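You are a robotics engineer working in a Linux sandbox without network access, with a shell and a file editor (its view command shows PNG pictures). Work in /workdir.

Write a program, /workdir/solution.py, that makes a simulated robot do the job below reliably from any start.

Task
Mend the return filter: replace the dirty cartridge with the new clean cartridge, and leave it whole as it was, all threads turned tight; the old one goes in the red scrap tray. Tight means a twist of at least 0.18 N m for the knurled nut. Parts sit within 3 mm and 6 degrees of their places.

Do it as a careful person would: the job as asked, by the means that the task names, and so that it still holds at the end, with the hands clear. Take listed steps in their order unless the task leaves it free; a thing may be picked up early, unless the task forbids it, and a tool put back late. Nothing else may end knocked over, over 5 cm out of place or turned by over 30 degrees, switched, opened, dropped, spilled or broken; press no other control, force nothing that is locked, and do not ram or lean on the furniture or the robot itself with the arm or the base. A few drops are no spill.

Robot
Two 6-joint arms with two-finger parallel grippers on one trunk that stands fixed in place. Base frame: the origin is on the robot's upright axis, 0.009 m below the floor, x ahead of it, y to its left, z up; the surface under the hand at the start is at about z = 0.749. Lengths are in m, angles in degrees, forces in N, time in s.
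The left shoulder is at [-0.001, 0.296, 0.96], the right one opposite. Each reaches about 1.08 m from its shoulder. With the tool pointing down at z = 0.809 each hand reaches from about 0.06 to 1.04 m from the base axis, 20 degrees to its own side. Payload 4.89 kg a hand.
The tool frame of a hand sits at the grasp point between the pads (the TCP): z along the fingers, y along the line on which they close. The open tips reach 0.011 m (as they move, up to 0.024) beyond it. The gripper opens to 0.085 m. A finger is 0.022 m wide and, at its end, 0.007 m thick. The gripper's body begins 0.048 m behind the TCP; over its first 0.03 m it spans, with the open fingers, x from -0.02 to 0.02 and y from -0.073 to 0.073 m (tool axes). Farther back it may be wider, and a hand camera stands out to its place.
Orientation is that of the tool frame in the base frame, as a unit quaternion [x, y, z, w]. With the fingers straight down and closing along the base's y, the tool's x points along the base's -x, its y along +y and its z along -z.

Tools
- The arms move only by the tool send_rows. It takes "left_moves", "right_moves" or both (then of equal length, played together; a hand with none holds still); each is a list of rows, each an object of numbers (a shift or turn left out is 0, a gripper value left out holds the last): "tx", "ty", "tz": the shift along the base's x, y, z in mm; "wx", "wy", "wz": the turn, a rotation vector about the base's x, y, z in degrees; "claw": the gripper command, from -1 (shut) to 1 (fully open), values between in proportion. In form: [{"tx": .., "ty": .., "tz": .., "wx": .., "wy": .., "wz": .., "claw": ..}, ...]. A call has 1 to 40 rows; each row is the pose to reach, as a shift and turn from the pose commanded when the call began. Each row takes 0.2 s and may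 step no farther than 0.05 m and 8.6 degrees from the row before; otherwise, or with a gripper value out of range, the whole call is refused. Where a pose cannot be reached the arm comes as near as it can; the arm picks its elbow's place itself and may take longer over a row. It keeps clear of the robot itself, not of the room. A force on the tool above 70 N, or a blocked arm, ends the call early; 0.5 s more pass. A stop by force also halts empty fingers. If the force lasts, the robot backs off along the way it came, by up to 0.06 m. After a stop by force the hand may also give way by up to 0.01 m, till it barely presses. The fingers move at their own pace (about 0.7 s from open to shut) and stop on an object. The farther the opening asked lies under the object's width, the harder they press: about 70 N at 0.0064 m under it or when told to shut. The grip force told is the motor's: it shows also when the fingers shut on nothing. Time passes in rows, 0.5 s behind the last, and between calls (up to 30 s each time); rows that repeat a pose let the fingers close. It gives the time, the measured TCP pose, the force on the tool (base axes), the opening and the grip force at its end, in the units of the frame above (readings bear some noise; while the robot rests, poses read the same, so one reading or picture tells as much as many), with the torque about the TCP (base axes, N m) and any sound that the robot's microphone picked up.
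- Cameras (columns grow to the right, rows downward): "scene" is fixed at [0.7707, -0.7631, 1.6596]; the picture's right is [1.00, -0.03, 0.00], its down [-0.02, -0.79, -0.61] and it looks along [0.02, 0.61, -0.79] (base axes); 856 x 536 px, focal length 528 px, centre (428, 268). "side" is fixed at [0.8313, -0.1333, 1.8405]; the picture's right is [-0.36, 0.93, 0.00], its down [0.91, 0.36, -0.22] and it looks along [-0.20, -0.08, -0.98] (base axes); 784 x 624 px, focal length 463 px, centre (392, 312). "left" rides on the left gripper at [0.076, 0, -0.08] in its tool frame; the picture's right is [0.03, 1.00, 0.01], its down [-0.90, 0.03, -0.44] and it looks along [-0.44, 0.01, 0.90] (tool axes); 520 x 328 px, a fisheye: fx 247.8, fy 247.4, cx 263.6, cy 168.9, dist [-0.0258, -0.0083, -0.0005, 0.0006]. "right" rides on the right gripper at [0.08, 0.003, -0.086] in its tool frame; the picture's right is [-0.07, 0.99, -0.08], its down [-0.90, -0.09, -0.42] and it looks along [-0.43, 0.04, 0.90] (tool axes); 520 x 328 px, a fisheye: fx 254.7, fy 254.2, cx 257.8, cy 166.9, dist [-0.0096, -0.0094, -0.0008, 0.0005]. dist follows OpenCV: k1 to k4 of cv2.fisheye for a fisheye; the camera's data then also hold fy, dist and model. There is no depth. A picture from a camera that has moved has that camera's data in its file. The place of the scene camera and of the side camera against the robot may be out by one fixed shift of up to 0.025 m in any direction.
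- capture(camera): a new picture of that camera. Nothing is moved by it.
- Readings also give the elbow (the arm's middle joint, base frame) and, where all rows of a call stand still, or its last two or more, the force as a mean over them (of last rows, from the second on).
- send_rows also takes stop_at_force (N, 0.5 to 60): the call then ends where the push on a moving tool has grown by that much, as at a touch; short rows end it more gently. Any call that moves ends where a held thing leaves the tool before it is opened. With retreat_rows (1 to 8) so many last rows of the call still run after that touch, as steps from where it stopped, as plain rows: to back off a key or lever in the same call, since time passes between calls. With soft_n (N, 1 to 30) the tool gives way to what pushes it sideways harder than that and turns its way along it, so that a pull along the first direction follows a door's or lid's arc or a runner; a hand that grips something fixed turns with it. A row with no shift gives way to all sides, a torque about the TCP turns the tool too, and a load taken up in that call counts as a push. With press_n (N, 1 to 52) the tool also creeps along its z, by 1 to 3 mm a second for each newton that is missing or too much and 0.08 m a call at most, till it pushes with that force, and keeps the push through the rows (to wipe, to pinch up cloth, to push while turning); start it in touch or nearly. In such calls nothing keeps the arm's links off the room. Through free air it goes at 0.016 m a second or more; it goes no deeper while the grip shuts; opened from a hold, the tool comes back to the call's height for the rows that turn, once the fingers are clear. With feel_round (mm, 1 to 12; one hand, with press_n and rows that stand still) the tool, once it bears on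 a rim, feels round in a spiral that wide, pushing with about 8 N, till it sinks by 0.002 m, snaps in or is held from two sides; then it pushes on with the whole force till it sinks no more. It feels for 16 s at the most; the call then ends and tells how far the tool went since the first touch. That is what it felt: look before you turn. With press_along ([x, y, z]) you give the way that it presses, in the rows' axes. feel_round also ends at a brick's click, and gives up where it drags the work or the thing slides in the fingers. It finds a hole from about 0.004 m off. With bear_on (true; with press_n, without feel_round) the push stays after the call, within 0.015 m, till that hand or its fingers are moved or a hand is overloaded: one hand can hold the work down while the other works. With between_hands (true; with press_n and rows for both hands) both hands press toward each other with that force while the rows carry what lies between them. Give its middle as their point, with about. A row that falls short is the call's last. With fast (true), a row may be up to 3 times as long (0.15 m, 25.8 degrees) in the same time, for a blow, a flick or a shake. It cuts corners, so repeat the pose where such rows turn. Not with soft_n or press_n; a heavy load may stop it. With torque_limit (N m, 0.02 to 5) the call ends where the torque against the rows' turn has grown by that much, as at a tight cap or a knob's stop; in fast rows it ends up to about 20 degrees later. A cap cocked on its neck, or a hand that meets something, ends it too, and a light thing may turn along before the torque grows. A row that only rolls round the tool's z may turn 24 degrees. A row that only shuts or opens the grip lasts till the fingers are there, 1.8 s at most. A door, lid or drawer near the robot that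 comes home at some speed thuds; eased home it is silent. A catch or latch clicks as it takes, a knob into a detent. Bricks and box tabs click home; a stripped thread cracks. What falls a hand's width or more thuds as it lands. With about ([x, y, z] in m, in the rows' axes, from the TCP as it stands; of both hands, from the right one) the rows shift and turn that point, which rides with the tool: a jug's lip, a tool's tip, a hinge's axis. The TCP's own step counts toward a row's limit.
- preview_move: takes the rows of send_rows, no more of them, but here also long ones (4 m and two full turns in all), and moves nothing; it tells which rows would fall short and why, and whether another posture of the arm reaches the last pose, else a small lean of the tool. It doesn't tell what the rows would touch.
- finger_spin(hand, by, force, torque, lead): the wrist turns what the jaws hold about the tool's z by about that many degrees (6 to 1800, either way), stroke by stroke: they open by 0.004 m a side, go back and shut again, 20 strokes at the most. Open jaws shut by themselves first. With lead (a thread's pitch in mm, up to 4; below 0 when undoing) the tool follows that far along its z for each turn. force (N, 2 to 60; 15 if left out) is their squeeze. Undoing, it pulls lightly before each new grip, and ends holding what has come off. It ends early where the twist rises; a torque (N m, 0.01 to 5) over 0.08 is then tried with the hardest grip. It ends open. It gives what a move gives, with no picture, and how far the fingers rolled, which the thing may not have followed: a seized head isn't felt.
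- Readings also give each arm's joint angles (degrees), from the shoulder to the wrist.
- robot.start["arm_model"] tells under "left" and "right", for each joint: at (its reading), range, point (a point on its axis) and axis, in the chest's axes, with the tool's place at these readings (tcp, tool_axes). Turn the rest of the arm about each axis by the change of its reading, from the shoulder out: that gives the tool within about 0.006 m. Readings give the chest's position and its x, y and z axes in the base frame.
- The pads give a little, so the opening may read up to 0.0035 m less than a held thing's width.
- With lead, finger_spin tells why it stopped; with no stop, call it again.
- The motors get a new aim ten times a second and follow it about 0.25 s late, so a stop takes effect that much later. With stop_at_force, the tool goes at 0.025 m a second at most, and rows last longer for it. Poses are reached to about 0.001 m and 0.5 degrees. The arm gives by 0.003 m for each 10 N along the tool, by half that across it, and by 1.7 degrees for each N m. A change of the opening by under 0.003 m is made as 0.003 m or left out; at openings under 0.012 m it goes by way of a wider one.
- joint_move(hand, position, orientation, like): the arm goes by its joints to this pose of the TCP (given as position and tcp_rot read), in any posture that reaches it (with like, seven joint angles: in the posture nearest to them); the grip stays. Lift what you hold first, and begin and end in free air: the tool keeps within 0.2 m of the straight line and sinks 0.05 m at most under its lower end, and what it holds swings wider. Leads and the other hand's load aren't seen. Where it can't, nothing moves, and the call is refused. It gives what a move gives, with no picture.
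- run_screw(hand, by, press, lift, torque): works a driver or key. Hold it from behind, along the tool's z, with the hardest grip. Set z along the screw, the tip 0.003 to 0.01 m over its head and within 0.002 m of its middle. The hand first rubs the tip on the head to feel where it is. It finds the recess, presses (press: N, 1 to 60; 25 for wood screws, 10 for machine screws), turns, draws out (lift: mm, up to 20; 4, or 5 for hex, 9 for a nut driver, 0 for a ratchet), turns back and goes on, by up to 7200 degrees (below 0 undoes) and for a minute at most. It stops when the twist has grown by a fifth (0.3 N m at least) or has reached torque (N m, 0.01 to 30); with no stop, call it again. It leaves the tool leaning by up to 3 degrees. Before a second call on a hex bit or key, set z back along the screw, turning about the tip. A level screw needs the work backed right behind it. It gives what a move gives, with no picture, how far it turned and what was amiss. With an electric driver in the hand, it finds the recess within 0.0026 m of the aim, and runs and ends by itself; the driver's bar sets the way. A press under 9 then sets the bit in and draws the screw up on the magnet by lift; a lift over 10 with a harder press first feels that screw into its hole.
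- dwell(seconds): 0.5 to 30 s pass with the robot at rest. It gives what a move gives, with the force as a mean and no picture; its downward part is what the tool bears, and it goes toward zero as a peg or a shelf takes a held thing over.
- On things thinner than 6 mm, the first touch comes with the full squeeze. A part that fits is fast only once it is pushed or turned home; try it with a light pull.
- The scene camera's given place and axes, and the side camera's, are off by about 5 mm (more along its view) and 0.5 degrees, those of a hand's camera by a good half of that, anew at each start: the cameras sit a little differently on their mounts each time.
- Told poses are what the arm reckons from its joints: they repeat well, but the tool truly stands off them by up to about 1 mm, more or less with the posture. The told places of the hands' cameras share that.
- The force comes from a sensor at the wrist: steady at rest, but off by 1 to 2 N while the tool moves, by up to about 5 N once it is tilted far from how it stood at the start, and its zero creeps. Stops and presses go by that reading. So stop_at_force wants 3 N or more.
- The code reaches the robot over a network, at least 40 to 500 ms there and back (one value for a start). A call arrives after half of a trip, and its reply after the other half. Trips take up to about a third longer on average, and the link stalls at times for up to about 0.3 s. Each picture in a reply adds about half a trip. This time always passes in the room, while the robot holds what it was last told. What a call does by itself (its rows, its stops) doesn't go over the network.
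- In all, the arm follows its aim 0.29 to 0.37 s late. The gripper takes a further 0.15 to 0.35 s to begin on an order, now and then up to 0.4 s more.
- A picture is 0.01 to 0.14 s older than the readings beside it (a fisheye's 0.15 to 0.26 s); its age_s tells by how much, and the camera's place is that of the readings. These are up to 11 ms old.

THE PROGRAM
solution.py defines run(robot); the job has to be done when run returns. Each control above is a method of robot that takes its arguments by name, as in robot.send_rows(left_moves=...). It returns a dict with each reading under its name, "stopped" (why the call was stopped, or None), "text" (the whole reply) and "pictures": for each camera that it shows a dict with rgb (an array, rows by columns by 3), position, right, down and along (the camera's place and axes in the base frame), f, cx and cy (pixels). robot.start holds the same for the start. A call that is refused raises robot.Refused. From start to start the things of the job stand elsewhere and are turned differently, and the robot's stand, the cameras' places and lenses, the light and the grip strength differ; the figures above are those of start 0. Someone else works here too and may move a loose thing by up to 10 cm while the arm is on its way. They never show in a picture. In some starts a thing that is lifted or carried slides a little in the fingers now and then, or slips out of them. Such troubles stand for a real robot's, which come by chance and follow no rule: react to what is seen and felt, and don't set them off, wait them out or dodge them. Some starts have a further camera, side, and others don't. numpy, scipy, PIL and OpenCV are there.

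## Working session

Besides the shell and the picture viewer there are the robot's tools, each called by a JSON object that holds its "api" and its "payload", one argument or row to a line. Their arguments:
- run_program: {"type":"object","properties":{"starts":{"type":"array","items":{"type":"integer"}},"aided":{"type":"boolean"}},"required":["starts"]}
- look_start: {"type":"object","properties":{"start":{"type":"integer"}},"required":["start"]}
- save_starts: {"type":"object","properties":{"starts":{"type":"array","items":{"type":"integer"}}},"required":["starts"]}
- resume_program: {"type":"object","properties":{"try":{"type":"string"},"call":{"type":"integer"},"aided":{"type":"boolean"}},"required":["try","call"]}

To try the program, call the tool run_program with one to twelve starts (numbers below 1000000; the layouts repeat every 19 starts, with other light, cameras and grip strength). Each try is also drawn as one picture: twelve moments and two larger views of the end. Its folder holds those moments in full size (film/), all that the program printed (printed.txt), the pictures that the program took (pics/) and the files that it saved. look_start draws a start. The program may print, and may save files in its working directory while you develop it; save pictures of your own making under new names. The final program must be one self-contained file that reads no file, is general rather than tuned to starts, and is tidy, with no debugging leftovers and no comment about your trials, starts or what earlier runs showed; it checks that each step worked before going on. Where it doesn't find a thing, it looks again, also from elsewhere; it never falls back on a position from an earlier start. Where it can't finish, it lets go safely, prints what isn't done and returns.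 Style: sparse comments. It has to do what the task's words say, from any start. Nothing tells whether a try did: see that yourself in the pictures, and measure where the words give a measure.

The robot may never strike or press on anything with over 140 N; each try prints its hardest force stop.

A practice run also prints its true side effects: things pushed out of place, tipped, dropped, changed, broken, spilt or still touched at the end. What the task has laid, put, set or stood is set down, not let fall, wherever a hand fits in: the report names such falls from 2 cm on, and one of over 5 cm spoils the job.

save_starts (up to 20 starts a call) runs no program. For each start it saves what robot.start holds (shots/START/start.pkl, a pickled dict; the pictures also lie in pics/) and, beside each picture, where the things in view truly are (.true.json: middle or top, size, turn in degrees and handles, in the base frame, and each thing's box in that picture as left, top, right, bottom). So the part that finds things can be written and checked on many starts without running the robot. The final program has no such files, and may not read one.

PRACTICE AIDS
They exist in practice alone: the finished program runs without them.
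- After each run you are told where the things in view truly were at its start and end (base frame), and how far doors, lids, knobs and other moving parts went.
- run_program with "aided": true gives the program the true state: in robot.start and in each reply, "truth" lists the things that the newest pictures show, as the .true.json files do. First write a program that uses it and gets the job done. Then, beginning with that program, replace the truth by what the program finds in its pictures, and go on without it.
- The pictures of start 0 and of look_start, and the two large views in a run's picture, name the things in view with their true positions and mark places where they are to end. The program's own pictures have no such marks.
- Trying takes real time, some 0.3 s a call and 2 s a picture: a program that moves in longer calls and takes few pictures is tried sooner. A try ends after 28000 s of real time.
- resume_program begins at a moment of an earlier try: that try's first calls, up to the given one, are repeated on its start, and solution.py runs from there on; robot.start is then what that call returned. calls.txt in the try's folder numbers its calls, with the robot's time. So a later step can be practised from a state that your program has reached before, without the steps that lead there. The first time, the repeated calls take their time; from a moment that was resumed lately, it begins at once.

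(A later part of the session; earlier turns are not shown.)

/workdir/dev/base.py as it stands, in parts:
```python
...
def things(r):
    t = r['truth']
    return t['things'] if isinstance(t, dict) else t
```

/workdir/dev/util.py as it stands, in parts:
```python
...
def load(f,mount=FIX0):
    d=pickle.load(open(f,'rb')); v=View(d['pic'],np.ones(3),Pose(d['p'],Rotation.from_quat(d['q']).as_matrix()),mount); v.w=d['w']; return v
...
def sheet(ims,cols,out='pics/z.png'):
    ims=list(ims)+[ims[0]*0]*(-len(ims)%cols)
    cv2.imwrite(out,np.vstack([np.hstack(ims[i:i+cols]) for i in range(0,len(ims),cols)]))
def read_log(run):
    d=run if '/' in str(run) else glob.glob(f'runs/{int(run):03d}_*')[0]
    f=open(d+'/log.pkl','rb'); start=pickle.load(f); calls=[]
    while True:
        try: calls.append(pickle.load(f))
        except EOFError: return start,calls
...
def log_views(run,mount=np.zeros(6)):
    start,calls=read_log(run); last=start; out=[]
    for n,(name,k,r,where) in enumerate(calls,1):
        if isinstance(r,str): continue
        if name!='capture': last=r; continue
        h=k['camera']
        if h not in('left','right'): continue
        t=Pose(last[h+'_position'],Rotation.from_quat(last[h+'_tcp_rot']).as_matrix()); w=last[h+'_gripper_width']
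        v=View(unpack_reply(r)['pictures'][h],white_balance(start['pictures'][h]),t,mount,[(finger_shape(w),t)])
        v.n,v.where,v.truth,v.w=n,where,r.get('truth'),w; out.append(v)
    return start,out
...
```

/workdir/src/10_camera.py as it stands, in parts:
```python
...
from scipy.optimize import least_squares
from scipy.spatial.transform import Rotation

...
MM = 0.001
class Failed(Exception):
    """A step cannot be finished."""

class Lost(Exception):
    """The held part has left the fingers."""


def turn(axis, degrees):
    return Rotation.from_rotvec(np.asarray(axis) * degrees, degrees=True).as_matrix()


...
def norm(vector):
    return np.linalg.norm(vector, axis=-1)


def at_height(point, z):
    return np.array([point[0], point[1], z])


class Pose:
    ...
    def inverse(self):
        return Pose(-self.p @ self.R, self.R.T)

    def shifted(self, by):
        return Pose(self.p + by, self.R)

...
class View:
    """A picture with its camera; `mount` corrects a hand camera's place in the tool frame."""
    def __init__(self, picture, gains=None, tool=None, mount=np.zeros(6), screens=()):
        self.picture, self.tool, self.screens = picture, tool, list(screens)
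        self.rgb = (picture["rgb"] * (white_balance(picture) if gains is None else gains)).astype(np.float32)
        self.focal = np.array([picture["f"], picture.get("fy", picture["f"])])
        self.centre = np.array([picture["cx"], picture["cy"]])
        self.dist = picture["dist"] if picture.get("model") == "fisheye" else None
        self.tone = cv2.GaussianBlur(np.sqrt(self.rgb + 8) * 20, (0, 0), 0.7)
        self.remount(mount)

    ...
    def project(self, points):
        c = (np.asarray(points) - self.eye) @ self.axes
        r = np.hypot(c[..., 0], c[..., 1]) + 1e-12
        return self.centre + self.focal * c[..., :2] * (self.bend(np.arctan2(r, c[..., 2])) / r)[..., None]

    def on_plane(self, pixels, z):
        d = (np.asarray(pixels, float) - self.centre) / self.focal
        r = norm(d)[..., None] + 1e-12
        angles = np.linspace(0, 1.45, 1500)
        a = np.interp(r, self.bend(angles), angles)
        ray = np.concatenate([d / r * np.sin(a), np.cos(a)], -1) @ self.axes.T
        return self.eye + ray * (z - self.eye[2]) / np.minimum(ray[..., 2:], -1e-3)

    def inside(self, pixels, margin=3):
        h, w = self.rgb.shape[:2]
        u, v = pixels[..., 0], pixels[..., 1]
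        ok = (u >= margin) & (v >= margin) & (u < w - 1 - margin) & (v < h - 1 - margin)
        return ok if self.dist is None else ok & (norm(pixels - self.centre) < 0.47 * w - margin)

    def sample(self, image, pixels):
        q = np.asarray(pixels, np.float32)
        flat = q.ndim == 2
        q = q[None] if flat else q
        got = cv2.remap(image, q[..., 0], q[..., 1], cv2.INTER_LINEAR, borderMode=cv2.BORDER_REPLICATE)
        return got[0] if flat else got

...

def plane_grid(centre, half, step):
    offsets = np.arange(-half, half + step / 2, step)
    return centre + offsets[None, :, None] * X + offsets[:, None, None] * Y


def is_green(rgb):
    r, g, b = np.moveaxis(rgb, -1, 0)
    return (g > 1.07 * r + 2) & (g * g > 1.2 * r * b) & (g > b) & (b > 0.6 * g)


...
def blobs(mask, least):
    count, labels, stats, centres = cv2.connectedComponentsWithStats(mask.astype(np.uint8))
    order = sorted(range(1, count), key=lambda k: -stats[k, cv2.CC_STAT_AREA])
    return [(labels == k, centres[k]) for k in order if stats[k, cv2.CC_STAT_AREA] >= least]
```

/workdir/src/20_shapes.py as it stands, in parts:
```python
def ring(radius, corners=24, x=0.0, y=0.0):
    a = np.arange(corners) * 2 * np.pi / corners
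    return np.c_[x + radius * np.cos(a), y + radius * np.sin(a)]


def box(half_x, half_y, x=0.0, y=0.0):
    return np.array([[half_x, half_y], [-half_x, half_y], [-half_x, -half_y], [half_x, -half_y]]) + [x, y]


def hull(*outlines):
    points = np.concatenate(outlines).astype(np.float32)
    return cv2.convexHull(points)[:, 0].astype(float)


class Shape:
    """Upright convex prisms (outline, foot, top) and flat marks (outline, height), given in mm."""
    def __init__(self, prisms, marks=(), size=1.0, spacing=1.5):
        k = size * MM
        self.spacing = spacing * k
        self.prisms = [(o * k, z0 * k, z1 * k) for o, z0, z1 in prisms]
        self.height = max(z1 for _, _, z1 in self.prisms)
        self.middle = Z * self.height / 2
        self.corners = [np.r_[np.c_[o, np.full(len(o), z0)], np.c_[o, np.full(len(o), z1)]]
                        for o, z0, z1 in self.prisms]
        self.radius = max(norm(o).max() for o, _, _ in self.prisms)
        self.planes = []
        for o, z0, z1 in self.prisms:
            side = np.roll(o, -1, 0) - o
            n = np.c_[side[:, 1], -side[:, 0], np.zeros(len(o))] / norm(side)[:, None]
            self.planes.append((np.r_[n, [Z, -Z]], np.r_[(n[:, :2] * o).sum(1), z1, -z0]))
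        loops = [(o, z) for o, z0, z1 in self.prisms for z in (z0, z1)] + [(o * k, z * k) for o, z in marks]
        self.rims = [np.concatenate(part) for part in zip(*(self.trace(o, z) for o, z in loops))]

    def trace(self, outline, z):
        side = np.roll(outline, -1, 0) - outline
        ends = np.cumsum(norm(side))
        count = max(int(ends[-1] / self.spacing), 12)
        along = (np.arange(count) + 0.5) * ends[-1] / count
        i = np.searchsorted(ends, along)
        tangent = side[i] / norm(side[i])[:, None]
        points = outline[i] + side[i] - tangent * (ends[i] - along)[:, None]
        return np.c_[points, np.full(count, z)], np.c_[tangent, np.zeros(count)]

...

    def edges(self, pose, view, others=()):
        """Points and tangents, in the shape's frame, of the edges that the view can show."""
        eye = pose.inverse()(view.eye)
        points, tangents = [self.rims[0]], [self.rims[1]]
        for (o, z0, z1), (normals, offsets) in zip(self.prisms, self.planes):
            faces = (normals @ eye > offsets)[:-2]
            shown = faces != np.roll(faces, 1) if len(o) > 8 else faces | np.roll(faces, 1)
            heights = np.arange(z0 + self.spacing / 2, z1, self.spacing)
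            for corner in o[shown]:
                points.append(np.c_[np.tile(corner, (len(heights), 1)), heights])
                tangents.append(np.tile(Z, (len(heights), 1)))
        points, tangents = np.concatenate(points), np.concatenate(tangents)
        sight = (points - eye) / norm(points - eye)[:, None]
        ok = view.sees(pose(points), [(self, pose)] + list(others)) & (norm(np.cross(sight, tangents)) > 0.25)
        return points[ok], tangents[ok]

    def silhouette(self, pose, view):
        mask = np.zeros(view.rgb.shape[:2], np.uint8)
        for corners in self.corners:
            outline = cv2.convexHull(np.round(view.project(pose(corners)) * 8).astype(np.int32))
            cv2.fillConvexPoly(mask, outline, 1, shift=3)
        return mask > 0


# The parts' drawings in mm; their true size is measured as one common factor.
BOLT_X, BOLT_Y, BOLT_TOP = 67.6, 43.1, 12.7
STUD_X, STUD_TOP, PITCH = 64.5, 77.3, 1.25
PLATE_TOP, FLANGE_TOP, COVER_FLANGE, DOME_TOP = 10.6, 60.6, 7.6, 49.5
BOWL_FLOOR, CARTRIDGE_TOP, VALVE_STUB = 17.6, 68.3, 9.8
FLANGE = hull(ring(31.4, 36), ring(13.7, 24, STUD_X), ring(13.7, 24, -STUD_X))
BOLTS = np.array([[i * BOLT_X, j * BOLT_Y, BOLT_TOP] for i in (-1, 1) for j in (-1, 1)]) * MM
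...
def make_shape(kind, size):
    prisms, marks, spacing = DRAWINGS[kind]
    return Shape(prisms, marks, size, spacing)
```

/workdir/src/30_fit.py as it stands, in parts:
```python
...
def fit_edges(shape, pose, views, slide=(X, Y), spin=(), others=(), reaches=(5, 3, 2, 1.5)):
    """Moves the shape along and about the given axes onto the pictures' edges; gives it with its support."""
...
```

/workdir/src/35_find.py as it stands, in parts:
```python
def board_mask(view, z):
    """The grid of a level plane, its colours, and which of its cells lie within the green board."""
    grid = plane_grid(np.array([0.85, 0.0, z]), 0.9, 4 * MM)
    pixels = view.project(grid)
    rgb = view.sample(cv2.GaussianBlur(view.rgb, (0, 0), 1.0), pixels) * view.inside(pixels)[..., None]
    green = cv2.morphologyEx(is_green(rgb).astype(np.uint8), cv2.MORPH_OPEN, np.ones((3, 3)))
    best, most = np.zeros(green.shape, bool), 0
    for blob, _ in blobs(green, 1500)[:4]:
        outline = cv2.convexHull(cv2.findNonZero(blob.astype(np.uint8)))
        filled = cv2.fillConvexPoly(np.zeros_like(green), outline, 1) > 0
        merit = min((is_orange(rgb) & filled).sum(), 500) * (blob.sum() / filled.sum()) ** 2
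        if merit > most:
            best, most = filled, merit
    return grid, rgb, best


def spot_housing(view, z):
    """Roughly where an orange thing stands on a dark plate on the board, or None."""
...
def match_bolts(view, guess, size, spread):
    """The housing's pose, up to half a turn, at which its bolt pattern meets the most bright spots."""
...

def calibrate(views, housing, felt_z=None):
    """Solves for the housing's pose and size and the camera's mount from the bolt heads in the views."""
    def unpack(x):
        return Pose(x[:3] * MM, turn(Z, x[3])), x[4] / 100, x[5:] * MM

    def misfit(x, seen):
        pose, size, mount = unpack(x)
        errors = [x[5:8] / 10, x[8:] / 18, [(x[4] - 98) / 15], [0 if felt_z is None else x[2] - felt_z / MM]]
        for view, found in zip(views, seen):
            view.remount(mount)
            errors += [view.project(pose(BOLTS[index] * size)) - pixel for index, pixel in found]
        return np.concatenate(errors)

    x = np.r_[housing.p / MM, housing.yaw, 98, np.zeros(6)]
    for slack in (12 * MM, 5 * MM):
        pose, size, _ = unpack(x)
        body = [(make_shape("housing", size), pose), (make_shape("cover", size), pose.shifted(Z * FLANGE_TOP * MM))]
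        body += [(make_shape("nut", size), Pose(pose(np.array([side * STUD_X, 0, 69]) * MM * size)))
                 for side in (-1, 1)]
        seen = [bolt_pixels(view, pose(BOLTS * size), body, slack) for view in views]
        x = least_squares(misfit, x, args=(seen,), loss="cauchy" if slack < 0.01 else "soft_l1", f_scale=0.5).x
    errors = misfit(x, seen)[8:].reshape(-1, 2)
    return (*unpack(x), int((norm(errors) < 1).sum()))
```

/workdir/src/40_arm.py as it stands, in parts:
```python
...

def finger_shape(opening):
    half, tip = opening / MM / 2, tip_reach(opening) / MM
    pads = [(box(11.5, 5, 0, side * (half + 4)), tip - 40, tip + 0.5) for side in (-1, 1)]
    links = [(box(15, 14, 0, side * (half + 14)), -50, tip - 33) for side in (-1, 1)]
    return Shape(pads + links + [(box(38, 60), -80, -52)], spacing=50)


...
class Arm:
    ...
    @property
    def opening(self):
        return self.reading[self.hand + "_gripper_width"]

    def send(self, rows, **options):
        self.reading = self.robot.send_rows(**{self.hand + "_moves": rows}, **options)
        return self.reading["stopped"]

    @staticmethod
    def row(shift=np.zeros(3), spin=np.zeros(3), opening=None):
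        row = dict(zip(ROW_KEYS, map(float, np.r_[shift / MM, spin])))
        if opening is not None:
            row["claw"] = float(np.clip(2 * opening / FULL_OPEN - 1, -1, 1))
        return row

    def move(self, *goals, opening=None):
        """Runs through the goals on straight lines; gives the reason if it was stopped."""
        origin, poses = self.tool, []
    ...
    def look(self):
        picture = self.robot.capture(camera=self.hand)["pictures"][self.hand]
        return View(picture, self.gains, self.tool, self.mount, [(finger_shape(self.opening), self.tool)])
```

View /workdir/pics/z.png

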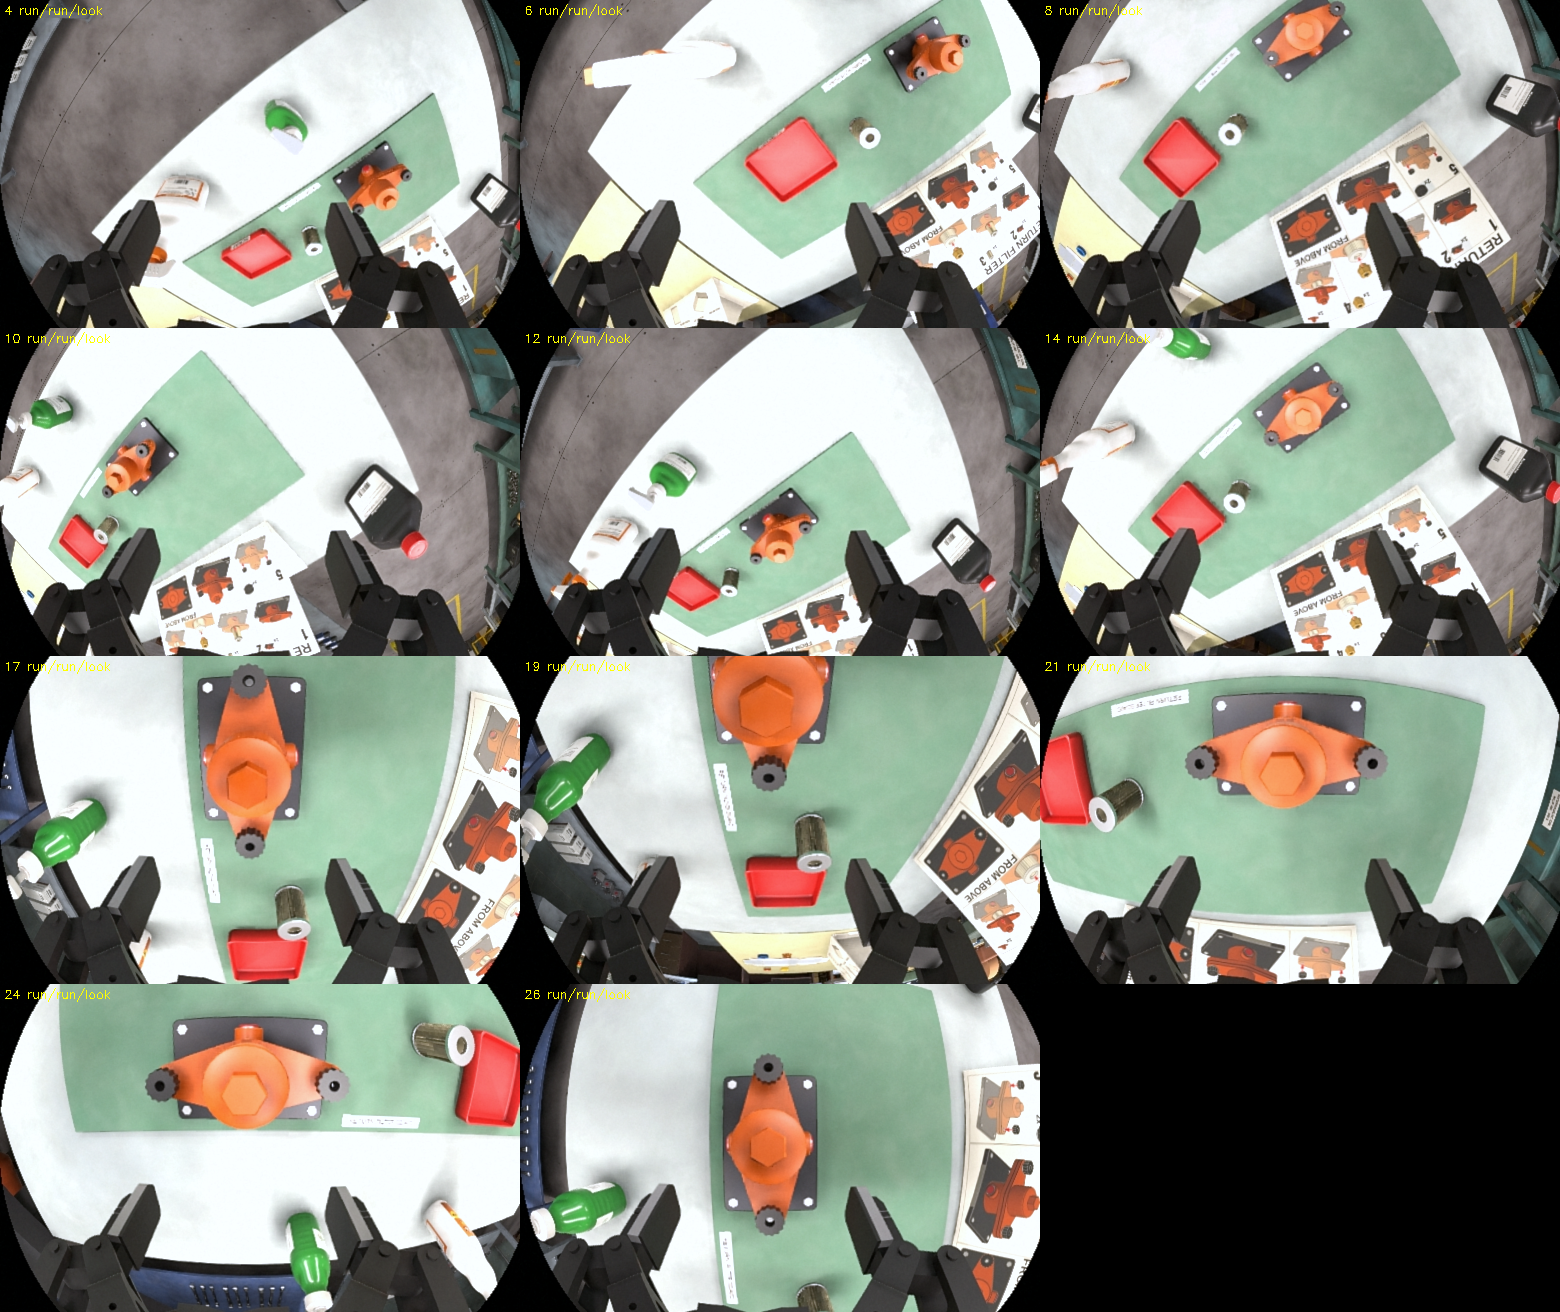

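```bash
cd /workdir
cat > dev/t5.py <<'E'
from util import *
for s in (4,11,10,14,33,26,7,2):
    d=f'runs/010_start{s}'
    start,V=log_views(d)
    felt=[float(l.split()[1]) for l in open(d+'/printed.txt') if l.startswith('True')][0]
    guess=spot_housing(View(start['pictures']['scene']),0.749)
    h=match_bolts(V[5],guess,0.98,0.05)
    p,size,m,n=calibrate(V,h,felt); k=size*MM
    H=(make_shape('housing',size),p); C=(make_shape('cover',size),p.shifted(Z*FLANGE_TOP*k)); N=[(make_shape('nut',size),p*Pose(np.array([x*STUD_X,0,68.7])*k)) for x in(-1,1)]
    print(s)
    for name,it in zip(('H','C','N0','N1'),[H,C]+N):
        o=[i for i in [H,C]+N if i is not it]; line=''
        q,sup=fit_edges(*it,V[-5:],(X,Y,Z),(),o); line+=f'{name} all {np.round((it[1].inverse()*q).p/MM,1)} {sup:.2f} | '
        for v in [V[6]]+V[8:]:
            r,sup=fit_edges(it[0],q,[v],(X,Y),(Z,) if len(name)==1 else (),o); e=q.inverse()*r
            line+=f'{np.round(e.p[:2]/MM,1)} {e.yaw:.1f} {sup:.2f}  '
        print('  ',line)
E
python3 dev/t5.py
```

```text
4
   H all [ 0.1 -0.   0.3] 0.79 | [-0.2  0.1] -0.0 0.81  [ 0.  -0.3] 0.0 0.85  [0.1 0.1] 0.1 0.80  [-0.   0.1] 0.1 0.79  
   C all [-0.1  0.  -0.7] 0.72 | [-0.   0.3] -0.1 0.72  [ 0.1 -0.2] 0.2 0.77  [0.4 0.2] -0.0 0.75  [0.1 0.5] 0.2 0.75  
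   N0 all [-0.4 -0.2 -1.5] 0.77 | [-0.1  0.5] 0.0 0.76  [-0.1 -0.1] 0.0 0.80  [ 0.2 -0.2] 0.0 0.84  [-0.2  0.1] 0.0 0.77  
   N1 all [ 0.5 -0.2  0.6] 0.78 | [0.2 0.3] 0.0 0.87  [-0.2 -0.2] 0.0 0.84  [0.2 0. ] 0.0 0.72  [-0.2  0.3] 0.0 0.74  
11
   H all [-0.1  0.  -0.3] 0.71 | [-0.1 -0.2] 0.1 0.73  [-0.1 -0.3] -0.0 0.80  [0.1 0.3] -0.0 0.78  [ 0.2 -0.1] -0.0 0.68  
   C all [ 0.   0.1 -0.6] 0.64 | [-0.1 -0.1] -0.4 0.68  [ 0.1 -0.2] -0.0 0.64  [0.2 0.4] -0.3 0.65  [0.5 0.1] 0.0 0.69  
   N0 all [-0.5 -0.2  0.4] 0.76 | [-0.1  0.3] -0.0 0.73  [-0.4  0.1] -0.0 0.75  [ 0.1 -0.1] -0.0 0.83  [0.3 0. ] -0.0 0.83  
   N1 all [ 0.4 -0.1 -1.1] 0.77 | [-0.  0.] -0.0 0.85  [-0.3  0. ] -0.0 0.83  [0.2 0.1] -0.0 0.66  [0.1 0.2] -0.0 0.76  
10
   H all [-0.1 -0.   0.3] 0.83 | [-0.2 -0. ] -0.1 0.82  [-0.  -0.1] -0.1 0.86  [0.1 0.2] -0.0 0.84  [ 0.2 -0.1] -0.1 0.84  
   C all [ 0.   0.1 -0.4] 0.79 | [-0.  0.] -0.1 0.80  [-0.1 -0.1] -0.0 0.80  [ 0.2 -0.1] -0.1 0.82  [ 0.2 -0.1] 0.0 0.77  
   N0 all [-0.4  0.1 -0.5] 0.75 | [-0.1  0.4] -0.0 0.81  [-0.2  0. ] -0.0 0.64  [-0.  -0.1] -0.0 0.83  [0.2 0.1] -0.0 0.79  
   N1 all [ 0.1  0.1 -0.4] 0.81 | [ 0. -0.] -0.0 0.86  [-0.2 -0.1] -0.0 0.81  [ 0.  -0.1] -0.0 0.73  [ 0.  -0.1] -0.0 0.84  
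14
   H all [-0.  -0.1  0.1] 0.75 | [-0.1 -0. ] -0.0 0.81  [-0.1 -0.3] -0.0 0.76  [-0.1  0.4] -0.2 0.79  [ 0.4 -0. ] 0.0 0.83  
   C all [-0.2 -0.1 -0.7] 0.64 | [-0.1  0.2] 0.3 0.73  [-0.3 -0.2] 0.1 0.68  [0.3 0.6] -0.6 0.58  [0.1 0. ] 0.4 0.70  
   N0 all [-0.4 -0.   0.7] 0.74 | [-0.1  0.2] -0.0 0.72  [-0.5 -0.1] -0.0 0.67  [ 0.  -0.1] -0.0 0.86  [0.4 0.1] -0.0 0.82  
   N1 all [ 0.2 -0.1  1.5] 0.78 | [-0.2  0.2] -0.0 0.87  [-0.2 -0.1] -0.0 0.83  [0.  0.1] -0.0 0.66  [0.2 0.1] -0.0 0.81  
33
   H all [0.  0.1 0. ] 0.80 | [-0.3 -0.1] 0.1 0.80  [ 0.1 -0.1] -0.1 0.85  [0.1 0.2] 0.2 0.82  [0.2 0.4] -0.3 0.83  
   C all [ 0.5  0.4 -0.5] 0.72 | [-0.4  0.1] 0.1 0.79  [ 0.3 -0.1] -0.0 0.72  [ 0.4 -0.1] 0.0 0.79  [0.2 0.6] 0.2 0.68  
   N0 all [-0.3  0.1  0.8] 0.78 | [-0.2 -0.1] 0.0 0.77  [0.  0.1] 0.0 0.75  [ 0.2 -0.4] 0.0 0.87  [-0.1  0.5] 0.0 0.86  
   N1 all [0.5 0.1 1.1] 0.81 | [-0.3  0. ] 0.0 0.88  [-0.1  0. ] 0.0 0.86  [-0.1 -0.3] 0.0 0.70  [0.3 0.3] 0.0 0.87  
26
   H all [-0.  -0.1  0.1] 0.77 | [-0.1 -0.5] -0.0 0.80  [-0.1 -0.1] -0.1 0.79  [0.1 0.5] -0.0 0.80  [0.  0.1] -0.0 0.83  
   C all [ 0.1  0.1 -0.4] 0.68 | [ 0.1 -0.3] -0.0 0.70  [-0.1 -0.2] -0.0 0.73  [0.4 0.1] -0.1 0.75  [0.1 0.2] 0.2 0.66  
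   N0 all [-0.4 -0.1 -1.8] 0.74 | [0.1 0. ] -0.0 0.75  [-0.2 -0.1] -0.0 0.61  [ 0.  -0.1] -0.0 0.85  [0.  0.3] -0.0 0.80  
   N1 all [ 0.7  0.1 -1.4] 0.81 | [ 0.2 -0.3] -0.0 0.84  [-0.4 -0. ] -0.0 0.86  [ 0.1 -0.1] -0.0 0.69  [0.1 0. ] -0.0 0.86  
7
   H all [-0.1  0.  -0.1] 0.78 | [-0.2 -0.3] 0.1 0.83  [ 0.1 -0.1] -0.2 0.79  [0.1 0.2] -0.0 0.80  [0.2 0.1] -0.1 0.82  
   C all [-0.1  0.2 -0.8] 0.70 | [-0.1 -0.2] 0.1 0.73  [-0.  -0.1] 0.1 0.68  [0.1 0.2] -0.2 0.73  [0.3 0.3] 0.1 0.69  
   N0 all [-0.5  0.2 -1.9] 0.74 | [-0.1  0. ] 0.0 0.72  [0. 0.] 0.0 0.67  [-0.  -0.2] 0.0 0.82  [0.1 0.3] 0.0 0.79  
   N1 all [ 0.4  0.1 -0.8] 0.83 | [-0.  -0.1] 0.0 0.89  [-0.1  0. ] 0.0 0.83  [-0.  0.] 0.0 0.73  [0.1 0.1] 0.0 0.84  
2
   H all [-0.   0.1 -0.1] 0.80 | [-0.1 -0.2] -0.0 0.79  [-0.2 -0. ] 0.0 0.83  [0.2 0.3] 0.1 0.81  [ 0.  -0.1] -0.1 0.84  
   C all [ 0.1  0.2 -0.9] 0.72 | [ 0.  -0.1] 0.0 0.74  [-0.5 -0.1] -0.1 0.75  [0.3 0.2] 0.0 0.79  [0.1 0.1] 0.2 0.70  
   N0 all [-0.2 -0.1 -0.8] 0.75 | [0. 0.] 0.0 0.00  [-0.3 -0. ] 0.0 0.70  [ 0.2 -0. ] 0.0 0.79  [0.1 0.1] 0.0 0.79  
   N1 all [ 0.2 -0.1  1.4] 0.79 | [ 0.1 -0. ] 0.0 0.85  [-0.2  0.1] 0.0 0.82  [0.1 0.2] 0.0 0.73  [0.1 0. ] 0.0 0.80  
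```

```bash
cd /workdir && python3 - <<'E'
import re
def sub(f,a,b):
    s=open(f).read(); assert a in s,(f,a); open(f,'w').write(s.replace(a,b,1))
sub('src/10_camera.py','''class Lost(Exception):
    """The held part has left the fingers."""''','''class Setback(Exception):
    """A step went wrong in a way that another attempt may mend."""''')
sub('src/10_camera.py','from scipy.spatial.transform','from scipy.spatial import cKDTree\nfrom scipy.spatial.transform')
sub('src/10_camera.py','''        self.tone = cv2''','''        self.smooth = cv2.GaussianBlur(self.rgb, (0, 0), 1.0)
        self.tone = cv2''')
sub('src/10_camera.py','''    def on_plane(self, pixels, z):
''','''    def rays(self, pixels):
''')
sub('src/10_camera.py','''        ray = np.concatenate([d / r * np.sin(a), np.cos(a)], -1) @ self.axes.T
''','''        return np.concatenate([d / r * np.sin(a), np.cos(a)], -1) @ self.axes.T

    def on_plane(self, pixels, z):
        ray = self.rays(pixels)
''')
sub('src/10_camera.py','''

def plane_grid(''','''
    def uncovered(self, others=(), margin=2):
        """The pixels that show neither the hand nor any of the other things."""
        covered = np.zeros(self.rgb.shape[:2], np.uint8)
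        for shapes, grow in ((self.screens, 8), (others, margin)):
            for shape, pose in shapes:
                covered |= shape.silhouette(pose, self)
            covered = cv2.dilate(covered, np.ones((2 * grow + 1,) * 2))
        return (covered == 0) & self.inside(np.indices(covered.shape[::-1]).T, 8)

    def laid_out(self, mask, grid):
        return self.sample(mask.astype(np.float32), self.project(grid)) > 0.5


def plane_grid(''')
sub('src/20_shapes.py','''    def edges(self''','''    def distance(self, pose, points):
        local = pose.inverse()(points)
        return np.min([(local @ normals.T - offsets).max(-1) for normals, offsets in self.planes], 0)

    def edges(self''')
sub('src/20_shapes.py','''for o, z in loops))]
''','''for o, z in loops))]
        self.skin = np.concatenate([self.trace(o, z, 7 * MM)[0] for o, z0, z1 in self.prisms
                                    for z in np.linspace(z0, z1, 2 + int((z1 - z0) / 0.02))])
''')
sub('src/20_shapes.py','self.trace(o, z) for o, z in loops','self.trace(o, z, self.spacing) for o, z in loops')
sub('src/20_shapes.py','''    def trace(self, outline, z):''','''    @staticmethod
    def trace(outline, z, spacing):''')
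sub('src/20_shapes.py','ends[-1] / self.spacing','ends[-1] / spacing')
sub('src/20_shapes.py','64.5, 77.3','64.9, 77.3')
sub('src/20_shapes.py','ring(13.7, 24, STUD_X), ring(13.7, 24, -STUD_X)','ring(13.7, 24, 64.5), ring(13.7, 24, -64.5)')
sub('src/20_shapes.py','''

# The parts' drawings''','''

def gap(one, other):
    """The distance between two solids, each a shape with its pose; negative where they overlap."""
    return min(a[0].distance(a[1], b[1](b[0].skin)).min() for a, b in ((one, other), (other, one)))


# The parts' drawings''')
sub('src/35_find.py','view.sample(cv2.GaussianBlur(view.rgb, (0, 0), 1.0), pixels)','view.sample(view.smooth, pixels)')
sub('src/35_find.py','def calibrate(views, housing, felt_z=None):','def calibrate(views, housing):')
sub('src/35_find.py','return Pose(x[:3] * MM, turn(Z, x[3])), x[4] / 100, x[5:] * MM','return Pose(at_height(x * MM, housing.p[2]), turn(Z, x[2])), x[3] / 100, x[4:] * MM')
sub('src/35_find.py','[x[5:8] / 10, x[8:] / 18, [(x[4] - 98) / 15], [0 if felt_z is None else x[2] - felt_z / MM]]','[x[4:7] / 10, x[7:] / 18]')
sub('src/35_find.py','np.r_[housing.p / MM,','np.r_[housing.p[:2] / MM,')
sub('src/35_find.py','misfit(x, seen)[8:]','misfit(x, seen)[6:]')
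sub('src/40_arm.py','''def finger_shape(opening):''','''def hand_shape(opening, whole=True):''')
sub('src/40_arm.py','''    return Shape(pads + links + [(box(38, 60), -80, -52)], spacing=50)''','''    body = [(box(38, 60), -80, -52)] + whole * [(box(20, 73), -78, -48), (box(38, 28, 70), -130, -72)]
    return Shape(pads + links + body, spacing=50)''')
sub('src/40_arm.py','finger_shape(self.opening)','hand_shape(self.opening, False)')
sub('dev/util.py','finger_shape(w)','hand_shape(w,False)')
E
cat > src/45_bench.py <<'E'


TALLEST = 0.28
TRAY_RIM, TRAY_FLOOR = 30, 4


class Thing:
    def __init__(self, name, kind, shape, pose, seat=None):
        self.name, self.kind, self.shape, self.pose, self.seat = name, kind, shape, pose, seat
        self.seated, self.missing = False, False

    @property
    def solid(self):
        return self.shape, self.pose

    @property
    def middle(self):
        return self.pose(self.shape.middle)


class Board:
    """What views from above tell of the green board, the tray on it and the things that stand round it."""
    STEP = 2.5 * MM

    def __init__(self, views, centre):
        self.views, self.z = views, centre[2]
        self.grid = plane_grid(centre, 0.65, self.STEP)
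        green = np.any([view.laid_out(is_green(view.smooth) & view.uncovered(), self.grid) for view in views], 0)
        patches = blobs(cv2.morphologyEx((self.vote(is_green, 0) > 0.45).astype(np.uint8), cv2.MORPH_OPEN,
                                         np.ones((7, 7))), 5000)
        if not patches:
            raise Failed("the board was not found")
        self.outline = hull(self.grid[patches[0][0]][:, :2])
        self.shape = Shape([(cv2.boxPoints(cv2.minAreaRect(np.float32(self.outline / MM))).astype(float),
                             -2000, 2000)], spacing=500)
        self.bare = cv2.distanceTransform(green.astype(np.uint8), cv2.DIST_L2, 5) * self.STEP
        self.clutter = self.carve(centre)

    def beyond(self, points):
        return self.shape.distance(Pose(np.zeros(3)), points)

    def vote(self, colour, height):
        """For each cell of a level plane, the share of the views that show the colour there."""
        grid = self.grid + Z * height
        seen = np.array([view.laid_out(view.uncovered(), grid) for view in self.views])
        shown = np.array([view.laid_out(colour(view.smooth), grid) for view in self.views])
        return (seen & shown).sum(0) / np.maximum(seen.sum(0), 1)

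    def carve(self, centre):
        """The space beside the board counts as taken unless two views see plain bench through it."""
        flat = plane_grid(centre, 0.6, 0.015)
        points = np.concatenate([flat + Z * height for height in np.arange(TALLEST, 0.09, -0.02)])
        free = np.zeros(points.shape[:2])
        for view in self.views:
            relief = cv2.morphologyEx(cv2.blur(view.tone, (3, 3)), cv2.MORPH_GRADIENT, np.ones((5, 5))).max(2)
            light = view.smooth.max(2)
            plain = (relief < 12) & (light < 245) & ((view.smooth.min(2) > 0.85 * light) | is_green(view.smooth))
            free += view.laid_out(cv2.erode((plain & view.uncovered()).astype(np.uint8), np.ones((25, 25))), points)
        return cKDTree(points[(free < 2) & (self.beyond(points) > 0.35 * (points[..., 2] - self.z))])

    def leeway(self, links):
        """How far the forearm and wrist stay from what may stand beside the board."""
        shares = np.linspace(0, 1, 14)[:, None]
        return min(self.clutter.query(a + shares * (b - a), distance_upper_bound=0.15)[0].min() - radius
                   for a, b, radius in links[2:])

    def bare_spots(self, radius, near):
        spots = self.grid[::4, ::4][self.bare[::4, ::4] > radius]
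        spots = spots[self.beyond(spots) < -radius]
        return spots[np.argsort(norm((spots - near)[:, :2]))]

    def tray(self, housing):
        red = (self.vote(is_orange, TRAY_RIM * MM) > 0.6) & (self.beyond(self.grid) < 0.03)
        for blob, _ in blobs(red & (norm(self.grid - housing.p) > 0.1), 1200):
            (x, y), (length, width), yaw = cv2.minAreaRect(np.float32(self.grid[blob][:, :2] / MM))
            if blob.sum() * (self.STEP / MM) ** 2 > 0.75 * length * width and min(length, width) > 80:
                shape = Shape([(box(length / 2, width / 2), 0, TRAY_RIM)], spacing=4)
                return Thing("scrap tray", "tray", shape, Pose([x * MM, y * MM, self.z], turn(Z, yaw)))
        return None
E
cat > dev/t6.py <<'E'
from util import *
import json,time
ims=[]
for s in (4,11,10,14,33,26,7,2):
    d=f'runs/010_start{s}'
    start,V=log_views(d)
    felt=[float(l.split()[1]) for l in open(d+'/printed.txt') if l.startswith('True')][0]
    guess=spot_housing(View(start['pictures']['scene']),felt)
    h=match_bolts(V[5],guess,0.98,0.05)
    p,size,m,n=calibrate(V,h); t=time.time()
    B=Board(V[:6],p.p); T=B.tray(p)
    tr={t['name']+str(t.get('centre')):t for f in glob.glob(f'shots/{s}/pics/*.true.json') for t in json.load(open(f))['things']}
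    print(s,size,n,round(time.time()-t,1),T.pose.p,T.pose.yaw,T.shape.prisms[0][0][0]*2,tr['red scrap trayNone'])
    P=B.clutter.data; H=np.zeros((81,81)); ij=np.round((P[:,:2]-p.p[:2]+.6)/.015).astype(int); np.maximum.at(H,(ij[:,1],ij[:,0]),P[:,2]-felt)
    im=cv2.resize(cv2.applyColorMap((H/.28*255).astype(np.uint8),cv2.COLORMAP_VIRIDIS),(405,405),interpolation=0)
    px=lambda q:np.round((np.array(q)[...,:2]-p.p[:2]+.6075)/.003).astype(np.int32)
    cv2.polylines(im,[px(B.shape.prisms[0][0])],True,(0,255,0))
    for t in tr.values():
        if 'centre' in t and t['size'][2]>.1:
            o=Pose(t['centre'],turn(Z,t['yaw']))(np.c_[box(t['size'][0]/2,t['size'][1]/2),np.zeros(4)]); cv2.polylines(im,[px(o)],True,(0,0,255)); cv2.putText(im,str(t['size'][2]),px(t['centre']).tolist(),0,.4,(255,255,255))
    ims.append(im)
sheet(ims,4)
E
python3 dev/t6.py
```

```text
4 1.0021110196895306 33 0.8 [1.0384 0.1036 0.7416] 3.0127875804901123 [0.1549 0.1319] {'name': 'red scrap tray', 'top': [1.05, 0.105, 0.746], 'size': [0.123, 0.117], 'yaw': 4.0}
11 1.0075725559808117 32 0.7 [ 1.0399 -0.1715  0.7495] 4.085620403289796 [0.1247 0.1144] {'name': 'red scrap tray', 'top': [1.066, -0.17, 0.753], 'size': [0.134, 0.1], 'yaw': 3.0}
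10 0.951179079653889 33 0.6 [ 1.0339 -0.4168  0.7515] 47.60256576538086 [0.1163 0.1689] {'name': 'red scrap tray', 'top': [1.038, -0.422, 0.755], 'size': [0.136, 0.101], 'yaw': -42.0}
14 0.9586768647291849 31 0.7 [ 0.9651 -0.4736  0.7531] 42.397403717041016 [0.1259 0.1605] {'name': 'red scrap tray', 'top': [0.971, -0.479, 0.757], 'size': [0.135, 0.114], 'yaw': -47.0}
33 0.9594044140475785 35 0.7 [ 0.9644 -0.4732  0.753 ] 42.510448455810554 [0.1272 0.1623] {'name': 'red scrap tray', 'top': [0.971, -0.479, 0.757], 'size': [0.135, 0.114], 'yaw': -47.0}
26 0.9632254840138111 37 0.7 [ 1.0437 -0.3548  0.7425] 50.90613555908204 [0.1196 0.1448] {'name': 'red scrap tray', 'top': [1.051, -0.361, 0.746], 'size': [0.119, 0.107], 'yaw': -40.0}
7 0.961732925537748 34 0.7 [ 1.0425 -0.3553  0.7426] 50.710594177246094 [0.1182 0.1437] {'name': 'red scrap tray', 'top': [1.051, -0.361, 0.746], 'size': [0.119, 0.107], 'yaw': -40.0}
2 0.9952208130228083 30 0.7 [ 1.0091 -0.3875  0.7495] 47.29061126708985 [0.1252 0.1561] {'name': 'red scrap tray', 'top': [1.017, -0.394, 0.753], 'size': [0.128, 0.112], 'yaw': -43.0}
```

View /workdir/pics/z.png

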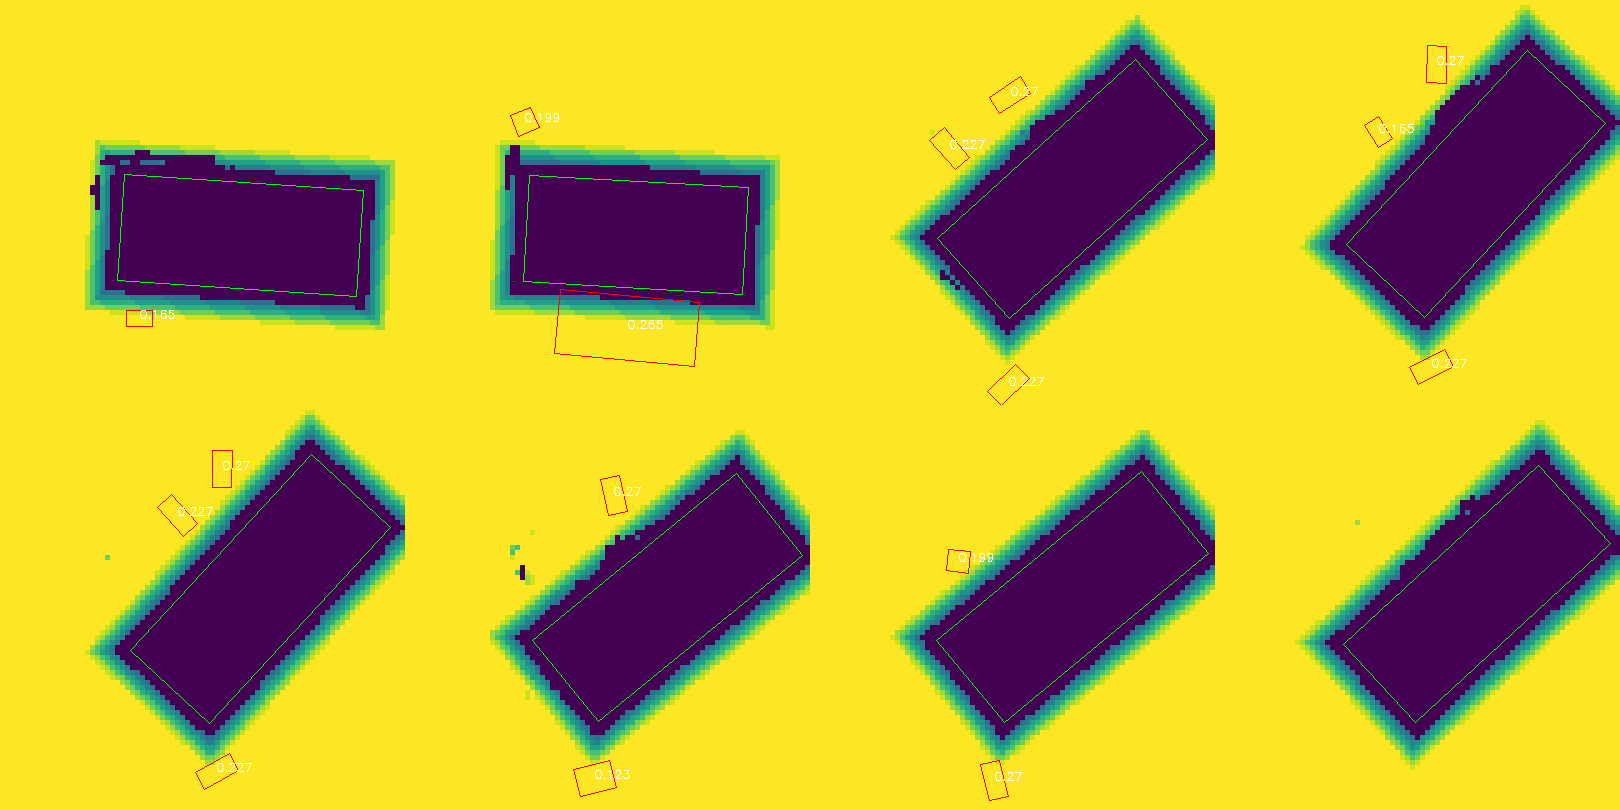

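```bash
cd /workdir && sed -i '/import cKDTree/d' src/10_camera.py && cat > src/45_bench.py <<'E'


TALLEST = 0.28


class Board:
    """What views from above tell of the green board and of the things that stand round it."""
    STEP = 2.5 * MM

    def __init__(self, views, centre):
        self.z = centre[2]
        self.grid = plane_grid(centre, 0.65, self.STEP)
        seen, green, plain = np.sum([self.read(view) for view in views], 0)
        patches = blobs(opened(green > 0.45 * seen, 3), 5000)
        if not patches:
            raise Failed("the board was not found")
        corners = cv2.boxPoints(cv2.minAreaRect(np.float32(self.grid[patches[0][0]][:, :2] / MM)))
        self.beyond = Shape([(hull(corners), 0, 2000)], spacing=500).distance(Pose(np.zeros(3)), self.grid)
        self.to_clutter = self.depth(~opened((plain == 0) & (self.beyond > 0), 11))

    def read(self, view):
        seen = view.laid_out(view.uncovered(), self.grid)
        relief = cv2.morphologyEx(cv2.blur(view.tone, (3, 3)), cv2.MORPH_GRADIENT, np.ones((3, 3))).max(2)
        plain = self.depth(view.laid_out(relief < 12, self.grid) & seen) > 0.012
        grey = view.laid_out(view.smooth.min(2) > 0.8 * view.smooth.max(2), self.grid)
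        return seen, seen & view.laid_out(is_green(view.smooth), self.grid), opened(plain & grey, 12)

    def depth(self, mask):
        return cv2.distanceTransform(mask.astype(np.uint8), cv2.DIST_L2, 5) * self.STEP

    def at(self, chart, points):
        cells = np.clip(np.round((points - self.grid[0, 0]) / self.STEP), 0, len(chart) - 1).astype(int)
        return chart[cells[..., 1], cells[..., 0]]

    def inset(self, points):
        return -self.at(self.beyond, points)

    def risk(self, links):
        """Grows as the arm nears the things seen beside the board, or the space where unseen ones may stand."""
        total, shares = np.zeros(2), np.linspace(0, 1, 14)[:, None]
        for a, b, radius in links[2:]:
            points = a + shares * (b - a)
            aside = np.array([self.at(self.to_clutter, points) - 0.015, self.inset(points) + 0.1])
            above = points[:, 2] - self.z - TALLEST
            apart = np.where(aside > 0, np.hypot(aside, np.maximum(above, 0)), above)
            total = np.maximum(total, radius + 0.03 - apart.min(1))
        return total @ [1, 0.4]

    def spots(self, near):
        spots = self.grid[::6, ::6][self.beyond[::6, ::6] < -0.08]
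        return spots[np.argsort(norm((spots - near)[:, :2]))]
E
cat >> src/10_camera.py <<'E'


def opened(mask, radius):
    disc = cv2.getStructuringElement(cv2.MORPH_ELLIPSE, (2 * radius + 1,) * 2)
    return cv2.morphologyEx(mask.astype(np.uint8), cv2.MORPH_OPEN, disc) > 0
E
cat > dev/t6.py <<'E'
from util import *
import json,time
ims=[]
for s in (4,11,10,14,33,26,7,2):
    d=f'runs/010_start{s}'
    start,V=log_views(d)
    felt=[float(l.split()[1]) for l in open(d+'/printed.txt') if l.startswith('True')][0]
    c=spot_housing(View(start['pictures']['scene']),felt)
    B=Board(V[:6],c)
    tr={t['name']+str(t.get('centre')):t for f in glob.glob(f'shots/{s}/pics/*.true.json') for t in json.load(open(f))['things']}
    tr.update({t['name']+str(t.get('centre')):t for v in V for t in v.truth})
    im=cv2.applyColorMap((np.clip(B.to_clutter/.05,0,1)*200+55*(B.to_clutter>0)).astype(np.uint8),cv2.COLORMAP_BONE)
    px=lambda q:np.round((np.array(q)[...,:2]-c[:2]+.65)/.0025).astype(np.int32)
    im[B.beyond<0]=(0,150,0)
    for t in tr.values():
        if 'centre' in t and t['size'][2]>.1:
            o=Pose(t['centre'],turn(Z,t['yaw']))(np.c_[box(t['size'][0]/2,t['size'][1]/2),np.zeros(4)]); cv2.polylines(im,[px(o)],True,(0,0,255),2); cv2.putText(im,str(t['size'][2]),px(t['centre']).tolist(),0,.5,(0,255,255))
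    ims.append(cv2.resize(im,(380,380),interpolation=3))
sheet(ims,4)
E
python3 dev/t6.py
```

```text
(no output)
```

View /workdir/pics/z.png

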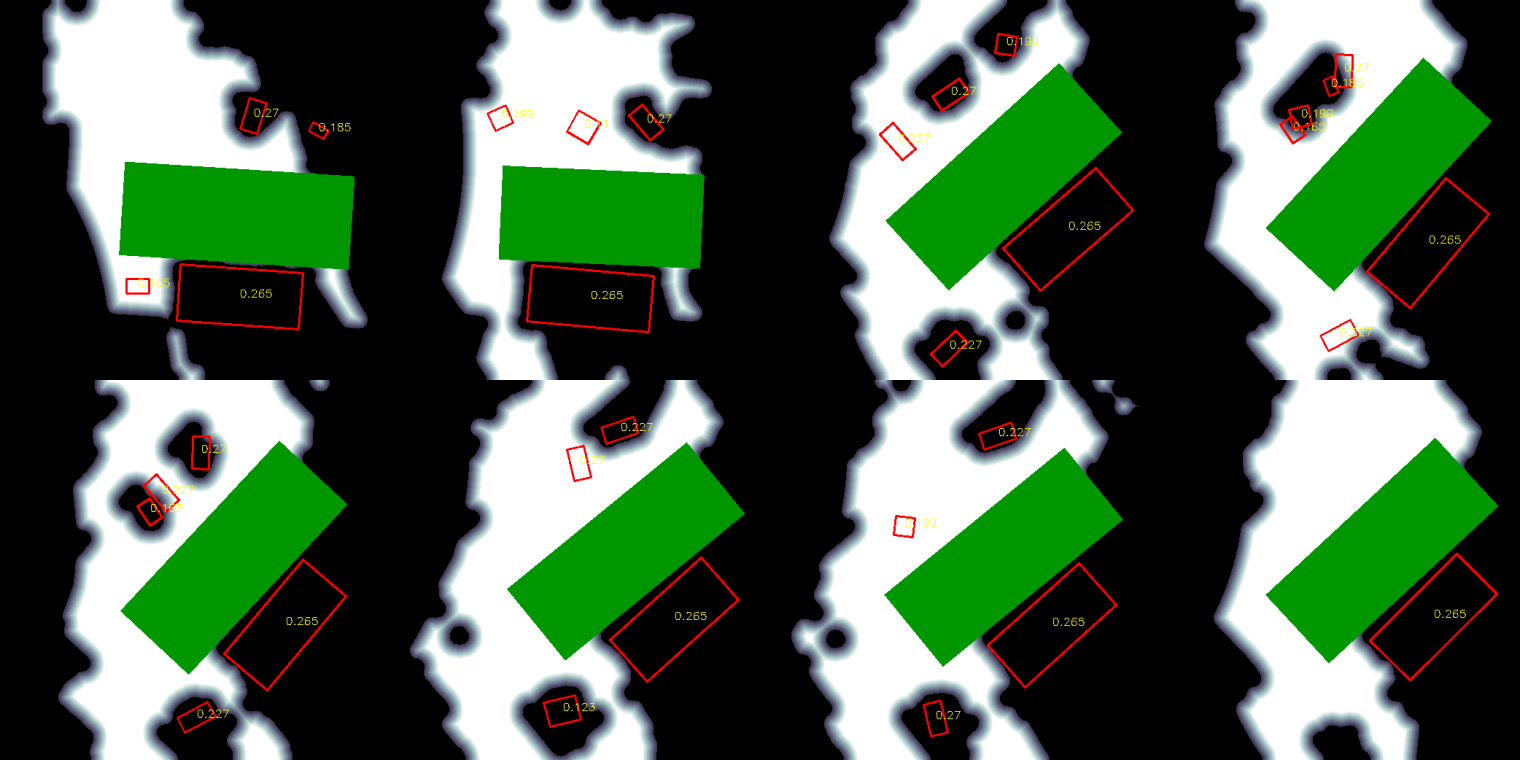

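```bash
cd /workdir && cat > dev/t7.py <<'E'
from util import *
import json
for s in (4,11,10,14,33,26,7,2):
    start,V=log_views(f'runs/010_start{s}')
    f=lambda L:sorted({(t['name'][:9],*t['centre'][:2]) for t in L if 'centre' in t and t['size'][2]>.1})
    print(s,'saved',f([t for g in glob.glob(f'shots/{s}/pics/*.true.json') for t in json.load(open(g))['things']]))
    print('   run',f([t for c in read_log(f'runs/010_start{s}')[1] for t in c[2]['truth']]+start['truth']))
E
python3 dev/t7.py
```

```text
4 saved [('soap disp', 0.511, 0.409)]
   run [('degreaser', 0.908, -0.174), ('leaflet', 0.861, 0.446), ('two-way r', 1.131, -0.123)]
11 saved [('leaflet', 0.775, 0.166), ('spray can', 0.467, -0.453)]
   run [('degreaser', 0.967, -0.438), ('leaflet', 0.775, 0.166), ('water jug', 0.752, -0.422)]
10 saved [('degreaser', 0.758, -0.525), ('motor oil', 0.577, -0.364), ('motor oil', 0.753, 0.345)]
   run [('degreaser', 0.758, -0.525), ('gear pump', 0.76, 0.328), ('leaflet', 1.161, -0.063), ('spray can', 0.948, -0.695)]
14 saved [('degreaser', 0.776, -0.652), ('motor oil', 0.76, 0.256), ('soap disp', 0.601, -0.449)]
   run [('leaflet', 1.065, -0.061), ('spray can', 0.627, -0.493), ('two-way r', 0.731, -0.599)]
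33 saved [('degreaser', 0.776, -0.652), ('motor oil', 0.641, -0.514), ('motor oil', 0.76, 0.255)]
   run [('degreaser', 0.776, -0.652), ('leaflet', 1.065, -0.062), ('motor oil', 0.76, 0.255), ('soap disp', 0.601, -0.45)]
26 saved [('degreaser', 0.786, -0.49), ('gear pump', 0.729, 0.359)]
   run [('gear pump', 0.729, 0.359), ('leaflet', 1.112, 0.046), ('motor oil', 0.926, -0.603)]
7 saved [('degreaser', 0.713, 0.365), ('spray can', 0.605, -0.293)]
   run [('gear pump', 0.729, 0.359), ('leaflet', 1.112, 0.046), ('motor oil', 0.926, -0.603)]
2 saved []
   run [('leaflet', 1.098, 0.011)]
```

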